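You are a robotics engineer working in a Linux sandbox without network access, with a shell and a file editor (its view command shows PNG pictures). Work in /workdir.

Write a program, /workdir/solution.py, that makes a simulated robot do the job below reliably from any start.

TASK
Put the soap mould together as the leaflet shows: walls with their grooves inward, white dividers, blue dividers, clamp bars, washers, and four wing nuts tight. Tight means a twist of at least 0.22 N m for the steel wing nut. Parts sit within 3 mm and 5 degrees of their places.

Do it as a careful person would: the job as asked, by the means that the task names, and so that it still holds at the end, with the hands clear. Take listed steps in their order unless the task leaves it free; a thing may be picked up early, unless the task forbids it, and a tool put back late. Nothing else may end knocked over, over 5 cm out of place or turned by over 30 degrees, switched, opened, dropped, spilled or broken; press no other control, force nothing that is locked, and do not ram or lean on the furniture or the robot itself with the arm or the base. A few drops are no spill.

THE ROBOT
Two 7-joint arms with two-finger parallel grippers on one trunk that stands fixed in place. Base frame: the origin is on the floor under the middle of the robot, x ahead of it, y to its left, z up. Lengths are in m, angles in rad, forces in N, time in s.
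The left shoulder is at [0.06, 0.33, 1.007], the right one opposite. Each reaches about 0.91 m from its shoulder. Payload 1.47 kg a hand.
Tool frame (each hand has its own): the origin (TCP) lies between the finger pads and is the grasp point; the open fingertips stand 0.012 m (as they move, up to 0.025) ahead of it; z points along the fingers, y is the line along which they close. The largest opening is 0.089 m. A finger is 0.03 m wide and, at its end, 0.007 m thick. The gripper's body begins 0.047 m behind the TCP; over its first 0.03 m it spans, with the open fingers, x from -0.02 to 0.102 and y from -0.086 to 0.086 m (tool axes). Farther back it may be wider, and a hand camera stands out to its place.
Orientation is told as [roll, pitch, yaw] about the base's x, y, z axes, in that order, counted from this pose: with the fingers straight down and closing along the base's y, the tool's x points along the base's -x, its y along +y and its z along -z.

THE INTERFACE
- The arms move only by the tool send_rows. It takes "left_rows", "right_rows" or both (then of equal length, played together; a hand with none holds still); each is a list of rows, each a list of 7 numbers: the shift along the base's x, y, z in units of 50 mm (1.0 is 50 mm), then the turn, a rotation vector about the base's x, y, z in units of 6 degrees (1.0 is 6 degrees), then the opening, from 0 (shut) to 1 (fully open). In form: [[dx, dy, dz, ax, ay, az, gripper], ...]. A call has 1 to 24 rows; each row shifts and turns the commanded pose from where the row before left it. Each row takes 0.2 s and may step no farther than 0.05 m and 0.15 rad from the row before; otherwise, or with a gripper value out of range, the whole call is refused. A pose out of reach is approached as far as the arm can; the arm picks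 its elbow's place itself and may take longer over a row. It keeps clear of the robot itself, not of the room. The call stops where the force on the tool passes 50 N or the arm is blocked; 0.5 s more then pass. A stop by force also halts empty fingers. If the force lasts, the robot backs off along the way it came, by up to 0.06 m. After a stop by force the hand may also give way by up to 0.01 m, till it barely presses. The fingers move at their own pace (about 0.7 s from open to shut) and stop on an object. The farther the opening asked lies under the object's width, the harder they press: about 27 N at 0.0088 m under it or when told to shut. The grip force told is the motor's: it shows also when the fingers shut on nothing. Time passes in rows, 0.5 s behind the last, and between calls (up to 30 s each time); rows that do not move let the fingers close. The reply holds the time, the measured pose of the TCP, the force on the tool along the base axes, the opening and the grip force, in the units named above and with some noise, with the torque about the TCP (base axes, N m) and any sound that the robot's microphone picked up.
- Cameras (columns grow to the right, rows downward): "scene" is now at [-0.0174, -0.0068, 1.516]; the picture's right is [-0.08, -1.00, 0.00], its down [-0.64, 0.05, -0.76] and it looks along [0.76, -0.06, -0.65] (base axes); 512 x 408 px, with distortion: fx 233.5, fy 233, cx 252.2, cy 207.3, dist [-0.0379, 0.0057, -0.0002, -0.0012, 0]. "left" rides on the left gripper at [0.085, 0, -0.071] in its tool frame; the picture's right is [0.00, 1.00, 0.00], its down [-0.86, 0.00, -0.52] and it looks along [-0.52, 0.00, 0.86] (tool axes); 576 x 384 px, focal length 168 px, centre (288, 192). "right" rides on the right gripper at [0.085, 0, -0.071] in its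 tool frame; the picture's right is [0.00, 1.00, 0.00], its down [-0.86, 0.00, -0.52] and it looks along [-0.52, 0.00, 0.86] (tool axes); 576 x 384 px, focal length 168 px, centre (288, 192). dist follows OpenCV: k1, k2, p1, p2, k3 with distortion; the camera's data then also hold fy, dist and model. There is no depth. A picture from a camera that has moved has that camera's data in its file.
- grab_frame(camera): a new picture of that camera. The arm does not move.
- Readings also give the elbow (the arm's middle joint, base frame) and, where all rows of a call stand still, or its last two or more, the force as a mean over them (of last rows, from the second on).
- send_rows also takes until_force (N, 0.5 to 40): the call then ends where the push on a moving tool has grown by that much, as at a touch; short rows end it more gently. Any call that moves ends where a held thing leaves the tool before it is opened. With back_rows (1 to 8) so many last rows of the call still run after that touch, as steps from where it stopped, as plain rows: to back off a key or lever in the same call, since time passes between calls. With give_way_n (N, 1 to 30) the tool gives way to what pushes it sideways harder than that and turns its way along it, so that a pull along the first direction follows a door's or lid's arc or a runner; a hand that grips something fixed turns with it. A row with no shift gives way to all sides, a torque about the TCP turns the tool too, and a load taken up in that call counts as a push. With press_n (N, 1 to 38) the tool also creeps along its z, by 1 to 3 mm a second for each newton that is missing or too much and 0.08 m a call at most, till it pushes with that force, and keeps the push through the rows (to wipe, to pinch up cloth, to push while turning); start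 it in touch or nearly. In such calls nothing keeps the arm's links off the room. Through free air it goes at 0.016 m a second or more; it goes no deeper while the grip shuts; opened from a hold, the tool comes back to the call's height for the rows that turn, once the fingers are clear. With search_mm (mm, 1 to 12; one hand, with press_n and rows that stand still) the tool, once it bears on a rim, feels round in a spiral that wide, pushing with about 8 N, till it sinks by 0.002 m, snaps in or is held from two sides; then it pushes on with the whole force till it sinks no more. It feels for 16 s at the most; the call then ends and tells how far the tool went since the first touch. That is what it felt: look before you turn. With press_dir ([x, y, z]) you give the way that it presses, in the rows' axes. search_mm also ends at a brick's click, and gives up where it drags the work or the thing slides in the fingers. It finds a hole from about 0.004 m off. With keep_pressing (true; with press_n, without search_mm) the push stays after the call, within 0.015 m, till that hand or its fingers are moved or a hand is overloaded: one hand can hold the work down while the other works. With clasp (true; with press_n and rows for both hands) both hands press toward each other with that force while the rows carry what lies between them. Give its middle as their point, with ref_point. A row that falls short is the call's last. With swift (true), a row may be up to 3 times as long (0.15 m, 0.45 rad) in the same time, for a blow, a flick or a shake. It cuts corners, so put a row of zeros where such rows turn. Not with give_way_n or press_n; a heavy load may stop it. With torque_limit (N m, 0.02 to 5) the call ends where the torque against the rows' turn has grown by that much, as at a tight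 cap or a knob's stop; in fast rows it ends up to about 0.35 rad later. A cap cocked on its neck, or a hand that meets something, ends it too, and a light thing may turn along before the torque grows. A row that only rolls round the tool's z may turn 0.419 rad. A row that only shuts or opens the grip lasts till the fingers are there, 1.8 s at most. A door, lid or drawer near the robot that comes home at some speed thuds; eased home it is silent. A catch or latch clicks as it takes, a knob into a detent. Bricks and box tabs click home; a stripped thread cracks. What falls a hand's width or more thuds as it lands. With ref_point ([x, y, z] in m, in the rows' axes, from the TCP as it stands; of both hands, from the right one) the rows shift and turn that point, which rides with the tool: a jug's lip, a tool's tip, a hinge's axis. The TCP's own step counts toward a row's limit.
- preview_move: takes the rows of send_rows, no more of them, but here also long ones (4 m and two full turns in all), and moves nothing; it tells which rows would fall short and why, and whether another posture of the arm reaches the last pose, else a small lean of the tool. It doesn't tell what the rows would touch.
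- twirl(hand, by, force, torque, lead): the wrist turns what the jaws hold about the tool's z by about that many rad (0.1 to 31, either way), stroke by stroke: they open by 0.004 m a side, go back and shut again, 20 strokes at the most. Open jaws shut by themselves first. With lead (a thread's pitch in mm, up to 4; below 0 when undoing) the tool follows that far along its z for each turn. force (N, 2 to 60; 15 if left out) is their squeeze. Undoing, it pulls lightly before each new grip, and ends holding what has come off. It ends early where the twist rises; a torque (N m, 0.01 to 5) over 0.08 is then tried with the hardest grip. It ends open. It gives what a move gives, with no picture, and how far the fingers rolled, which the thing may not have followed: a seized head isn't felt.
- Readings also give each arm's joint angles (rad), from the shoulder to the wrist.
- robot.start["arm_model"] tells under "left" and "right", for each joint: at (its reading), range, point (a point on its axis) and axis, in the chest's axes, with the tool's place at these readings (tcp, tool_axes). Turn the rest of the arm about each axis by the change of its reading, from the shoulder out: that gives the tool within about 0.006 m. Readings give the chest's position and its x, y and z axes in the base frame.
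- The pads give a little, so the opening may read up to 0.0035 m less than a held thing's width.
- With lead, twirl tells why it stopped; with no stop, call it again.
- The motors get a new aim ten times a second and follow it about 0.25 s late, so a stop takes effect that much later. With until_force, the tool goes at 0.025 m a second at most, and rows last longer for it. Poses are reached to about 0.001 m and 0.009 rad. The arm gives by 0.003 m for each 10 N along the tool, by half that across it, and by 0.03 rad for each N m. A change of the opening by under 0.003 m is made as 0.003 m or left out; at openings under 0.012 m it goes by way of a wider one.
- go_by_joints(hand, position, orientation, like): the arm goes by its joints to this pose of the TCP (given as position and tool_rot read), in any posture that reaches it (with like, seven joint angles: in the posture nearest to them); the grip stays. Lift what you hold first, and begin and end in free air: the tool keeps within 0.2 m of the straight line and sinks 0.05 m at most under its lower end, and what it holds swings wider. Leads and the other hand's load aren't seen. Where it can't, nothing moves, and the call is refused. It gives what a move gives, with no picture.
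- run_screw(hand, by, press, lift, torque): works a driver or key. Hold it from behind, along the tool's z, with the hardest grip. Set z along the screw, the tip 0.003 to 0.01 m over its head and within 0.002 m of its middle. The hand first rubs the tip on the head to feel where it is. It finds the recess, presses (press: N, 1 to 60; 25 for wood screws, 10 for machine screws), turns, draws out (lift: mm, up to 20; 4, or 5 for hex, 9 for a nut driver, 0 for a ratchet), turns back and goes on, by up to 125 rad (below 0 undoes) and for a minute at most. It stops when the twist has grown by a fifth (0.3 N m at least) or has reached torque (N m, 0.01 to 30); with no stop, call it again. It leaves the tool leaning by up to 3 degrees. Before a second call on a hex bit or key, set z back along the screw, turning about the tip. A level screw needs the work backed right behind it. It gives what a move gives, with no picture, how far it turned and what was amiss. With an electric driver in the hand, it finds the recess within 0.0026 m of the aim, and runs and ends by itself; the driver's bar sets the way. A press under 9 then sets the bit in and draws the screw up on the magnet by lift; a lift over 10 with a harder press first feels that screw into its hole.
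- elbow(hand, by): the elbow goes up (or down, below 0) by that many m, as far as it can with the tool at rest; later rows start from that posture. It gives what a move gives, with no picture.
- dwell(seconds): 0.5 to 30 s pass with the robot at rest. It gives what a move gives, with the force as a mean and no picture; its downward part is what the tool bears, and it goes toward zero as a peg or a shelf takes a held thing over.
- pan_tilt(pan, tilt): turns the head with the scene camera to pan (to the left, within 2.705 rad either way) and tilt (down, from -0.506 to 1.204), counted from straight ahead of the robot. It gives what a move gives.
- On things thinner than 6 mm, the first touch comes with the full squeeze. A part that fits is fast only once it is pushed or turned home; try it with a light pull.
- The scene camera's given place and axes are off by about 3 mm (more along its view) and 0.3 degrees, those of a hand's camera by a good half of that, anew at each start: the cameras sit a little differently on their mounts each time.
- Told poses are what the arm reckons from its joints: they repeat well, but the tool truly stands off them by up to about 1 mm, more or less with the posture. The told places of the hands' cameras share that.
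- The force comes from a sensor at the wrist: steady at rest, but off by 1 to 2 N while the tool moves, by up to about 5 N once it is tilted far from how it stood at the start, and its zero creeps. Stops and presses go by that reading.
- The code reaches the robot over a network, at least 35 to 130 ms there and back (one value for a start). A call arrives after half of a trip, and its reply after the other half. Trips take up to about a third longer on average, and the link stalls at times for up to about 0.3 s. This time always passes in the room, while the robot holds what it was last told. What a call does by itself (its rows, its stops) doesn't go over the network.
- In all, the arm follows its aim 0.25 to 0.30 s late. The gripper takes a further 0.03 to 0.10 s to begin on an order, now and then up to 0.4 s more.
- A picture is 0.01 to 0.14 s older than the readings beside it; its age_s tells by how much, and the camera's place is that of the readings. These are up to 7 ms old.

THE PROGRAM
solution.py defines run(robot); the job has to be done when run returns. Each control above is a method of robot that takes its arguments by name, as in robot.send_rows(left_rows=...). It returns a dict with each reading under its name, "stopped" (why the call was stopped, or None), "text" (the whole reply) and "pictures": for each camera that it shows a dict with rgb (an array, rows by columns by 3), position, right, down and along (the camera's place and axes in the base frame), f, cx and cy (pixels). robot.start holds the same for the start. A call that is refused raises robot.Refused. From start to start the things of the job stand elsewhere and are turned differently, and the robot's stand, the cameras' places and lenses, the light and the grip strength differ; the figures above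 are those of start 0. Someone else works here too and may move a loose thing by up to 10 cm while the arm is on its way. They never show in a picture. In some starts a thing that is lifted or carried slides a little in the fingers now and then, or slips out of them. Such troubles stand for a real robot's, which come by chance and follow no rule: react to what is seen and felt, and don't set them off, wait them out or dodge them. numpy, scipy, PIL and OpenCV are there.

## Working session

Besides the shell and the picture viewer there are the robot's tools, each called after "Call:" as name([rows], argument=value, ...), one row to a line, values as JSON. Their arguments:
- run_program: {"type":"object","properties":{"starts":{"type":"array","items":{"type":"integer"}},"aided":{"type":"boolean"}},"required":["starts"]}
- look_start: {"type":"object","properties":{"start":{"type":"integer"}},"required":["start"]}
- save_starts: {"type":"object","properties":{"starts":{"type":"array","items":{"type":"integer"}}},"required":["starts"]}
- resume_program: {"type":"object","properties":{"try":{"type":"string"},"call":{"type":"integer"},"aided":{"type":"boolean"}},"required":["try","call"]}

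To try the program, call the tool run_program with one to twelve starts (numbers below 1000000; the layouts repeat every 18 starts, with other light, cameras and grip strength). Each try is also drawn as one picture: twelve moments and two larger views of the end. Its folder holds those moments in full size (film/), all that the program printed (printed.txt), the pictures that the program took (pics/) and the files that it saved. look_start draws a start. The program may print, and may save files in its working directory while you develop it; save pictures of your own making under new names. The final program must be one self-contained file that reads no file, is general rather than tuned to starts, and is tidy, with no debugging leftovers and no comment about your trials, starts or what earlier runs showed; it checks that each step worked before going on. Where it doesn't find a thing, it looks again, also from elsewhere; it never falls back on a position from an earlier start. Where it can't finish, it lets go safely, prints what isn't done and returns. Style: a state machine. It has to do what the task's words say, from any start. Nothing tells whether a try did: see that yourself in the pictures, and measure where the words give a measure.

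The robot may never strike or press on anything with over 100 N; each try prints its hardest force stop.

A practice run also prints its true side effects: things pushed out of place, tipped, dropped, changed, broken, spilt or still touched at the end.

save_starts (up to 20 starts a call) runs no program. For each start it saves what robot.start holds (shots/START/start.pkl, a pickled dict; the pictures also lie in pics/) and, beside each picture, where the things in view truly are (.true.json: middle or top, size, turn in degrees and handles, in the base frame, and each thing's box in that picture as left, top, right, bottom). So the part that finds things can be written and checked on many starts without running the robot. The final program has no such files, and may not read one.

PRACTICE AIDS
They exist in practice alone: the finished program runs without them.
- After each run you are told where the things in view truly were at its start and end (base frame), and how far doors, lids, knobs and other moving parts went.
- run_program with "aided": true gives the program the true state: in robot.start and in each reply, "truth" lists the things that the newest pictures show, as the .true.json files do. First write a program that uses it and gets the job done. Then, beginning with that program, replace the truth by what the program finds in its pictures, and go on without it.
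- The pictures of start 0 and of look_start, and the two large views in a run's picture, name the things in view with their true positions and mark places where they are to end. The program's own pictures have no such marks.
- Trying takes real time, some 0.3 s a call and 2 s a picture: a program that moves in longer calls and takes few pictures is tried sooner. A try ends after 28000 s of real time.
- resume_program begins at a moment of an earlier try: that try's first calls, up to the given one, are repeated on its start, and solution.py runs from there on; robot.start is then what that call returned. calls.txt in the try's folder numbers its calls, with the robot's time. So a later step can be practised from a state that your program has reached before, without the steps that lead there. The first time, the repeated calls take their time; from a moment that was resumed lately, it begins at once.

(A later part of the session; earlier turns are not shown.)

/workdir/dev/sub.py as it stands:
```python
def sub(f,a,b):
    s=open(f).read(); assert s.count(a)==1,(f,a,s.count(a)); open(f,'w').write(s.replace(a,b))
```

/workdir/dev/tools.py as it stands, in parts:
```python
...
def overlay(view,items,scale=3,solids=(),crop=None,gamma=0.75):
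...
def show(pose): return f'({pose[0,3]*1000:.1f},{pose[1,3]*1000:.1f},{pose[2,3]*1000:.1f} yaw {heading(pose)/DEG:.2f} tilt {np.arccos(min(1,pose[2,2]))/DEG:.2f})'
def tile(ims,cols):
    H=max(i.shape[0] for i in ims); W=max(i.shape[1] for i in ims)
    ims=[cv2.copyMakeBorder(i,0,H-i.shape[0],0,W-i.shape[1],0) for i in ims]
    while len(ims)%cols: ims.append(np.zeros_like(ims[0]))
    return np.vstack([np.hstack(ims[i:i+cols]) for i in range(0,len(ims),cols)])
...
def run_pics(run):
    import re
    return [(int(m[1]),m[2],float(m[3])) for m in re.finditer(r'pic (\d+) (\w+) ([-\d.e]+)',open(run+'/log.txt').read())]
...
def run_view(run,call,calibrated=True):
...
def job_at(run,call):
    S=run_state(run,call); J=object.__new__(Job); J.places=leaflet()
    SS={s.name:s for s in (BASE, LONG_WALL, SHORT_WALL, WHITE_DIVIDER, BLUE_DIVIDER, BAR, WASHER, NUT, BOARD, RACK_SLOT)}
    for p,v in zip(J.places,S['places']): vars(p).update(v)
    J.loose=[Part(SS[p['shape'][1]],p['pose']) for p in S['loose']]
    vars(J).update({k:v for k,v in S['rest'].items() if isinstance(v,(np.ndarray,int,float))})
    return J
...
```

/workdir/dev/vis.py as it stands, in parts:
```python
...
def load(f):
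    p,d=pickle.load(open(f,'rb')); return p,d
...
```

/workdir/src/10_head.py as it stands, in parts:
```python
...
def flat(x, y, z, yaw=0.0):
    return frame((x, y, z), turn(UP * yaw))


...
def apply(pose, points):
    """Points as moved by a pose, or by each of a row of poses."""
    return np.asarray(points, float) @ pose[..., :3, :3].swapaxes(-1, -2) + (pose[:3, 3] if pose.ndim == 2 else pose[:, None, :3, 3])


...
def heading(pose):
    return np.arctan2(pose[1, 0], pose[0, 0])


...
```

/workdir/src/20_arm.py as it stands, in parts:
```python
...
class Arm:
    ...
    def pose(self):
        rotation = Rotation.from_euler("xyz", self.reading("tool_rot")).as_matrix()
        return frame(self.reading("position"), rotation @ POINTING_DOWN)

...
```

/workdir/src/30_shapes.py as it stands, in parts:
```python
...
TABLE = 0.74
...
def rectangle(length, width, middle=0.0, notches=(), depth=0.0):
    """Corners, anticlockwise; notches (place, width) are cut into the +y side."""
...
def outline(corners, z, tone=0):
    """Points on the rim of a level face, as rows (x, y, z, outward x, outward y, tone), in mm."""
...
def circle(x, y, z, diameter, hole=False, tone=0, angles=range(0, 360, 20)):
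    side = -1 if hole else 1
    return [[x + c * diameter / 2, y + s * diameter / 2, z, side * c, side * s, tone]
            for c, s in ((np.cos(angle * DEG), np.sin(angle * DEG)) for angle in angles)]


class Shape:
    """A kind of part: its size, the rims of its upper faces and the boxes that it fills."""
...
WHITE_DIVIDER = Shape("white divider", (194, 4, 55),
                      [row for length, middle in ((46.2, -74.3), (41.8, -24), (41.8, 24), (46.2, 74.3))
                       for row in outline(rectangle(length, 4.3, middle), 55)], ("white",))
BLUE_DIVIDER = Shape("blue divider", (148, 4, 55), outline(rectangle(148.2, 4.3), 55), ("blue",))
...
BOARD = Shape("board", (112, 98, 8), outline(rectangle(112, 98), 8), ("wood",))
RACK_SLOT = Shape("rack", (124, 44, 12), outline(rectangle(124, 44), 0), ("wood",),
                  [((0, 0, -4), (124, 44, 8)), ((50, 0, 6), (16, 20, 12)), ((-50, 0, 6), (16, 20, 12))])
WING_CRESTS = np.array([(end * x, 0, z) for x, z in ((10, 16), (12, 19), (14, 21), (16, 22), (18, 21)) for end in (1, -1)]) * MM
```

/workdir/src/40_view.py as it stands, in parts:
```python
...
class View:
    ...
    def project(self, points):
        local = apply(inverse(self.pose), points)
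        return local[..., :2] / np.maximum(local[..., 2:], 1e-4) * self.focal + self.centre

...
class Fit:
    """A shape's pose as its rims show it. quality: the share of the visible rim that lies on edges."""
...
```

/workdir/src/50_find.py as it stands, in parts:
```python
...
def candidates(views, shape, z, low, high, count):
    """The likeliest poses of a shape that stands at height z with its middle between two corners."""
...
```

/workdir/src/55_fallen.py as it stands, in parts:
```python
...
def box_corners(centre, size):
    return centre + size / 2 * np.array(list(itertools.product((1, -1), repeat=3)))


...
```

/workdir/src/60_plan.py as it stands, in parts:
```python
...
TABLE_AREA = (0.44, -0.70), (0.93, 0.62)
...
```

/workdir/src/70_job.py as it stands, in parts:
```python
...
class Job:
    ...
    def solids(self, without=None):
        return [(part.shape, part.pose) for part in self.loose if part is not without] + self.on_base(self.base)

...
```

View /tmp/b.png

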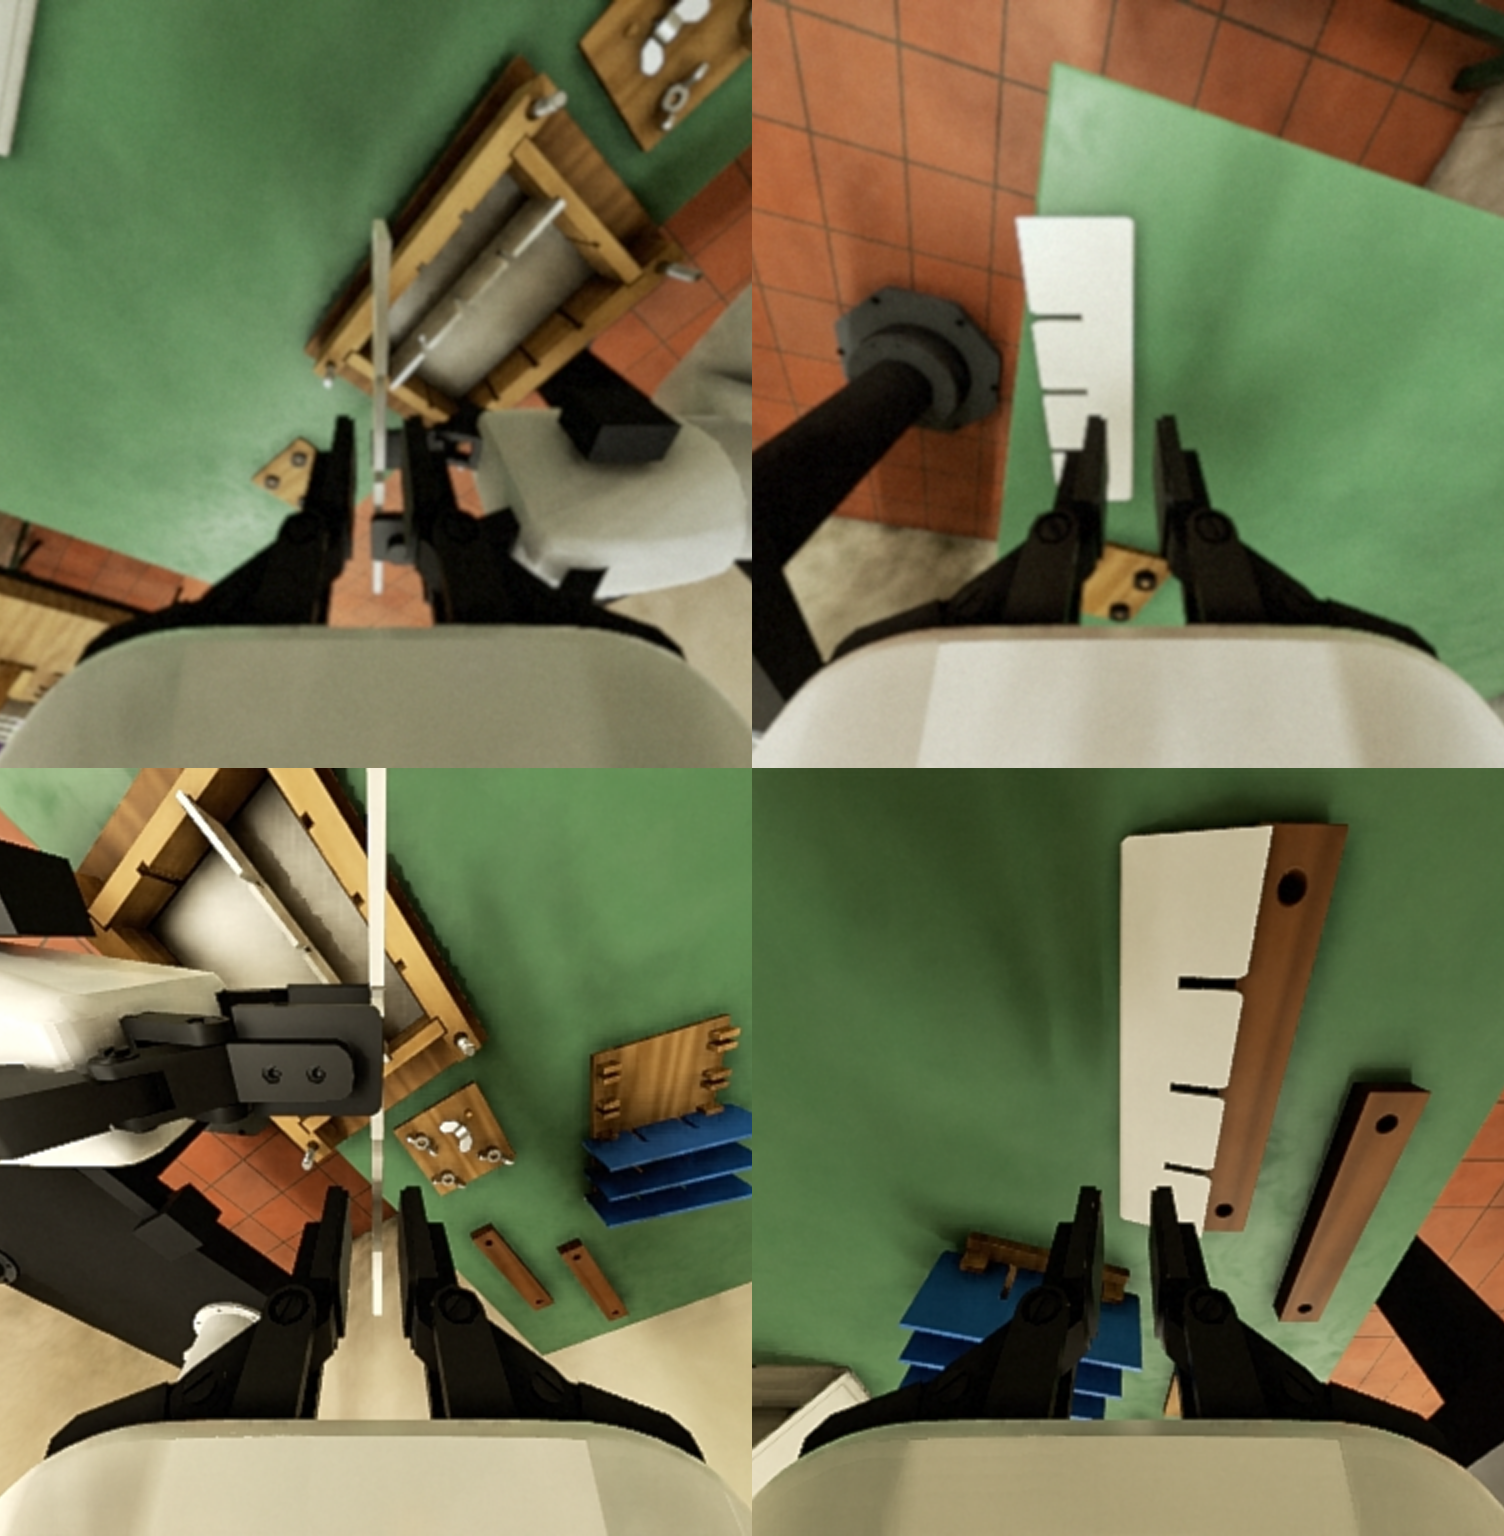

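View /tmp/a.png

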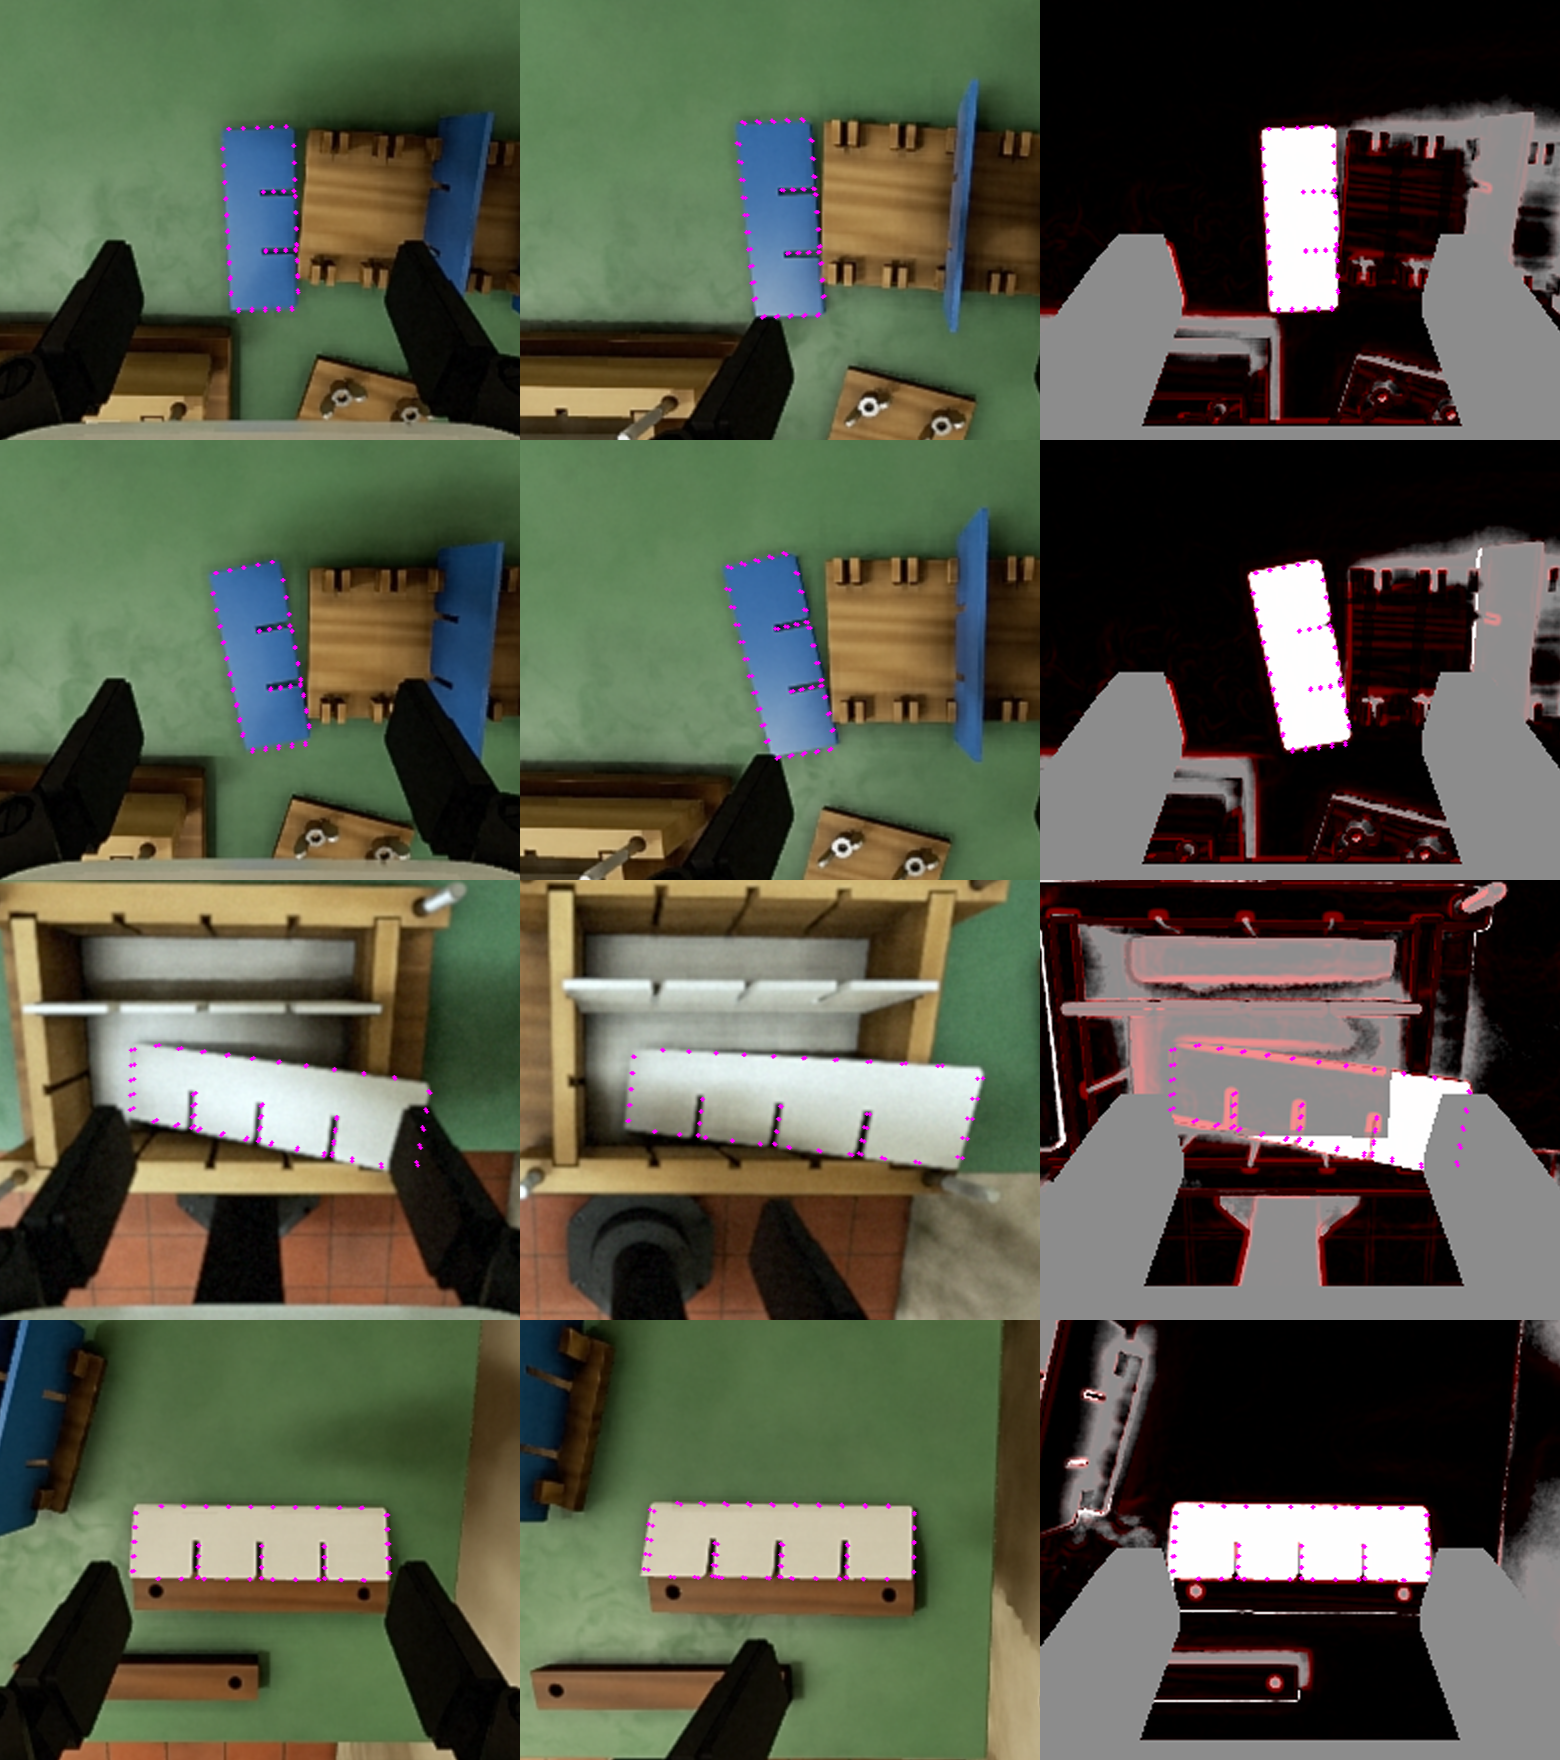

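```bash
cd /workdir && python - <<'EOF'
exec(open('dev/sub.py').read())
s=open('src/30_shapes.py').read()
a=s.index('RACK_SLOT ='); b=s.index('WING_CRESTS')
s=s[:a]+'''RACK = Shape("rack", (124, 204, 8), outline(rectangle(124, 204), 8), ("wood",),
             [((0, 0, 4), (124, 204, 8))] + [((x, y, 14), (14, 19, 12)) for x in (-50, 50) for y in range(-80, 81, 40)])
RACK_SLOT = Shape("rack slot", (124, 44, 12), outline(rectangle(124, 44), 0), ("wood",))  #DEV
DIVIDERS = WHITE_DIVIDER, BLUE_DIVIDER
'''+s[b:]
open('src/30_shapes.py','w').write(s)
EOF
cat > /tmp/rk.py <<'EOF'
exec(open('dev/tools.py').read())
run='runs/030_start71'
V=[run_view(run,p[0]) for p in [p for p in run_pics(run) if p[0]<=488][-17:]]
J=job_at(run,488)
G=candidates(V[:12],RACK,TABLE,*TABLE_AREA,6); print([show(g) for g in G])
F=[Fit(V[:12],RACK,g,J.solids()) for g in G]; print([round(f.merit,2) for f in F])
p=max(F,key=lambda f:f.merit).pose
ims=[]
for v in V[12:16]:
    im=overlay(v,[(RACK,p)],4,J.solids())
    for c,sz in RACK.boxes[1:]:
        for uv in v.project(apply(p,box_corners(c,sz)[::2])): cv2.circle(im,tuple(np.int32((uv+.5)*4)),2,(0,255,255),-1)
    u=np.int32(v.project(p[None,:3,3])[0]*4); ims.append(im[max(0,u[1]-280):u[1]+280,max(0,u[0]-420):u[0]+320])
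cv2.imwrite('/tmp/a.png',tile(ims,2))
EOF
python /tmp/rk.py
```

```text
['(728.1,-319.4,740.0 yaw 176.64 tilt 0.00)', '(503.1,-21.9,740.0 yaw 179.40 tilt 0.00)', '(570.6,-21.9,740.0 yaw 0.00 tilt 0.00)', '(550.6,-21.9,740.0 yaw 179.40 tilt 0.00)', '(503.1,-51.9,740.0 yaw 179.40 tilt 0.00)', '(570.6,-51.9,740.0 yaw 0.00 tilt 0.00)']
[np.float64(0.58), np.float64(0.0), np.float64(0.06), np.float64(0.0), np.float64(0.0), np.float64(0.05)]
```

View /tmp/a.png

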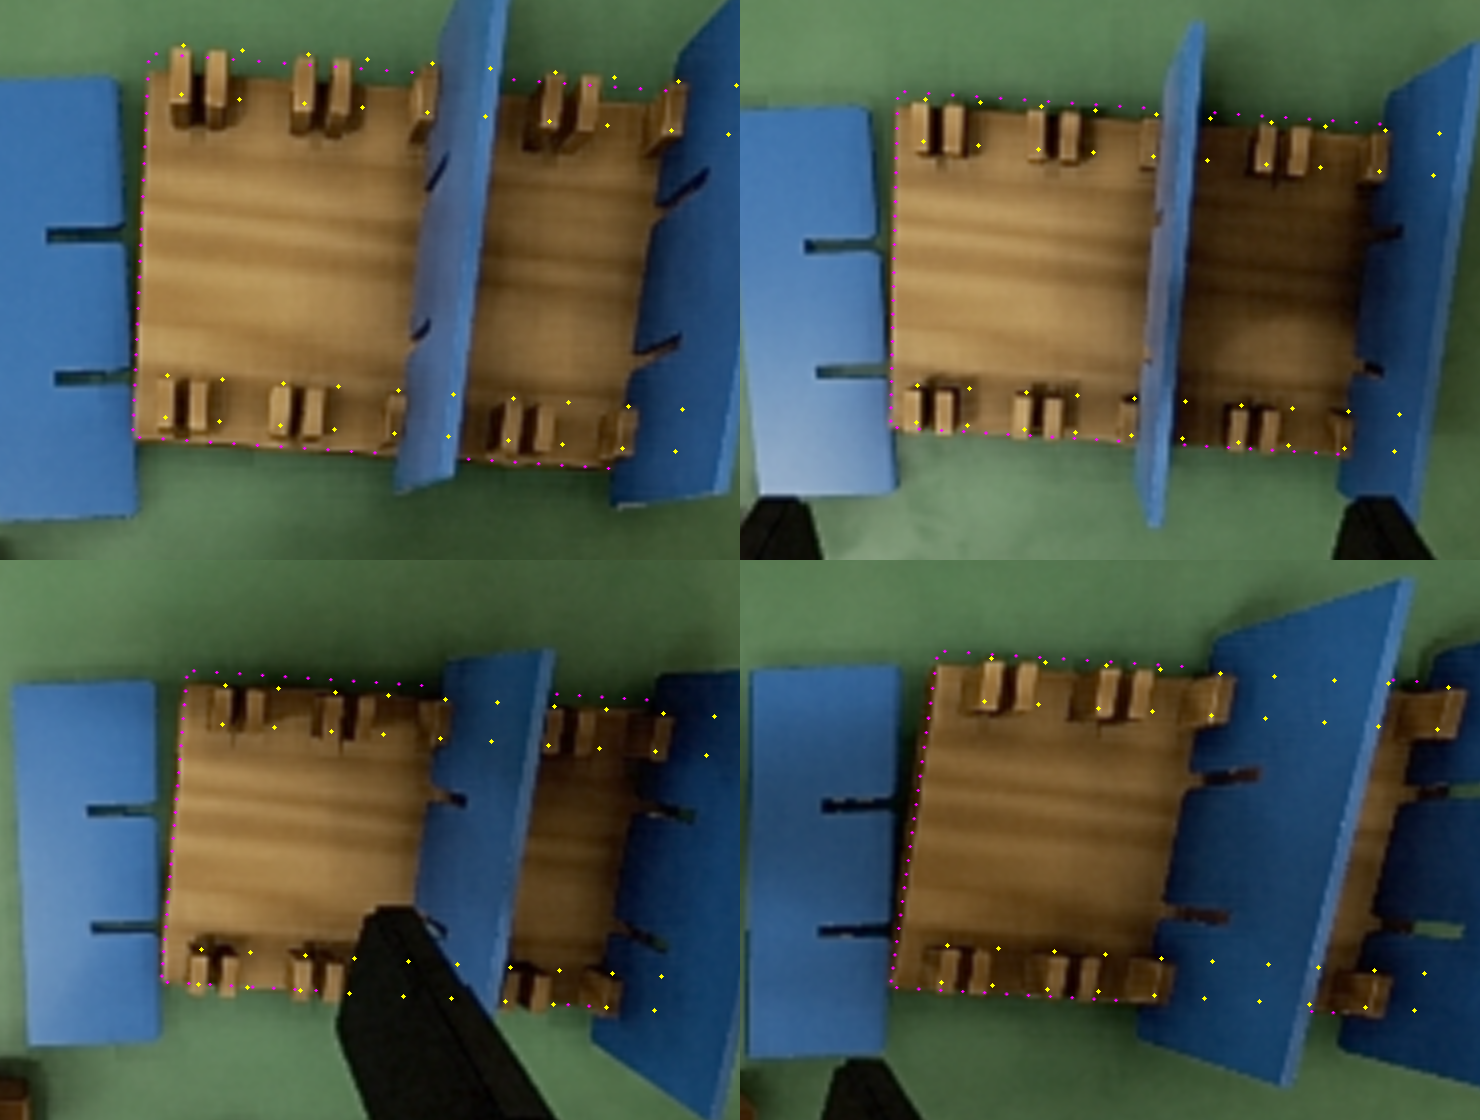

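```bash
cd /workdir && cat > /tmp/rk.py <<'EOF'
exec(open('dev/tools.py').read())
R={}
for run in sorted(glob.glob('runs/030*')):
    V=[run_view(run,p[0]) for p in run_pics(run)[:12]]
    S=pickle.load(open(run+'/states.pkl','rb')); k=min(k for k in S if pickle.loads(S[k])['loose'])
    J=job_at(run,k)
    D=[p.pose for p in J.loose if p.shape in DIVIDERS]
    g=flat(*np.mean([d[:2,3] for d in D],axis=0),TABLE,heading(D[0]))
    for w in (116,118,120,122):
        for l in (192,194,196,198,200):
            sh=Shape("rack", (w,l, 8), outline(rectangle(w,l), 8), ("wood",),[((0, 0, 4), (w,l, 8))] + [((x, y, 14), (14, 19, 12)) for x in (-50, 50) for y in range(-80, 81, 40)])
            R.setdefault(('rack',w,l),[]).append(Fit(V,sh,g,J.solids()).merit)
    for p in J.loose:
        if p.shape is BOARD:
            for w in (108,110,112,114):
                for l in (94,96,98,100):
                    sh=Shape("b",(w,l,8),outline(rectangle(w,l),8),("wood",))
                    R.setdefault(('board'+str(p.pose[1,3]>0),w,l),[]).append(Fit(V,sh,p.pose,J.solids(without=p)).merit)
for n in sorted({k[0] for k in R}):
    print([(k,round(float(np.mean(v)),2),round(float(min(v)),2)) for k,v in sorted(R.items(),key=lambda kv:-np.mean(kv[1])) if k[0]==n][:4])
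EOF
python /tmp/rk.py
```

```text
[(('boardFalse', 110, 100), 0.78, 0.72), (('boardFalse', 110, 98), 0.74, 0.65), (('boardFalse', 112, 100), 0.72, 0.65), (('boardFalse', 108, 100), 0.72, 0.69)]
[(('boardTrue', 110, 100), 0.89, 0.82), (('boardTrue', 110, 98), 0.87, 0.79), (('boardTrue', 108, 100), 0.81, 0.75), (('boardTrue', 108, 98), 0.79, 0.74)]
[(('rack', 120, 196), 0.6, 0.55), (('rack', 120, 198), 0.57, 0.56), (('rack', 118, 196), 0.57, 0.53), (('rack', 116, 196), 0.55, 0.46)]
```

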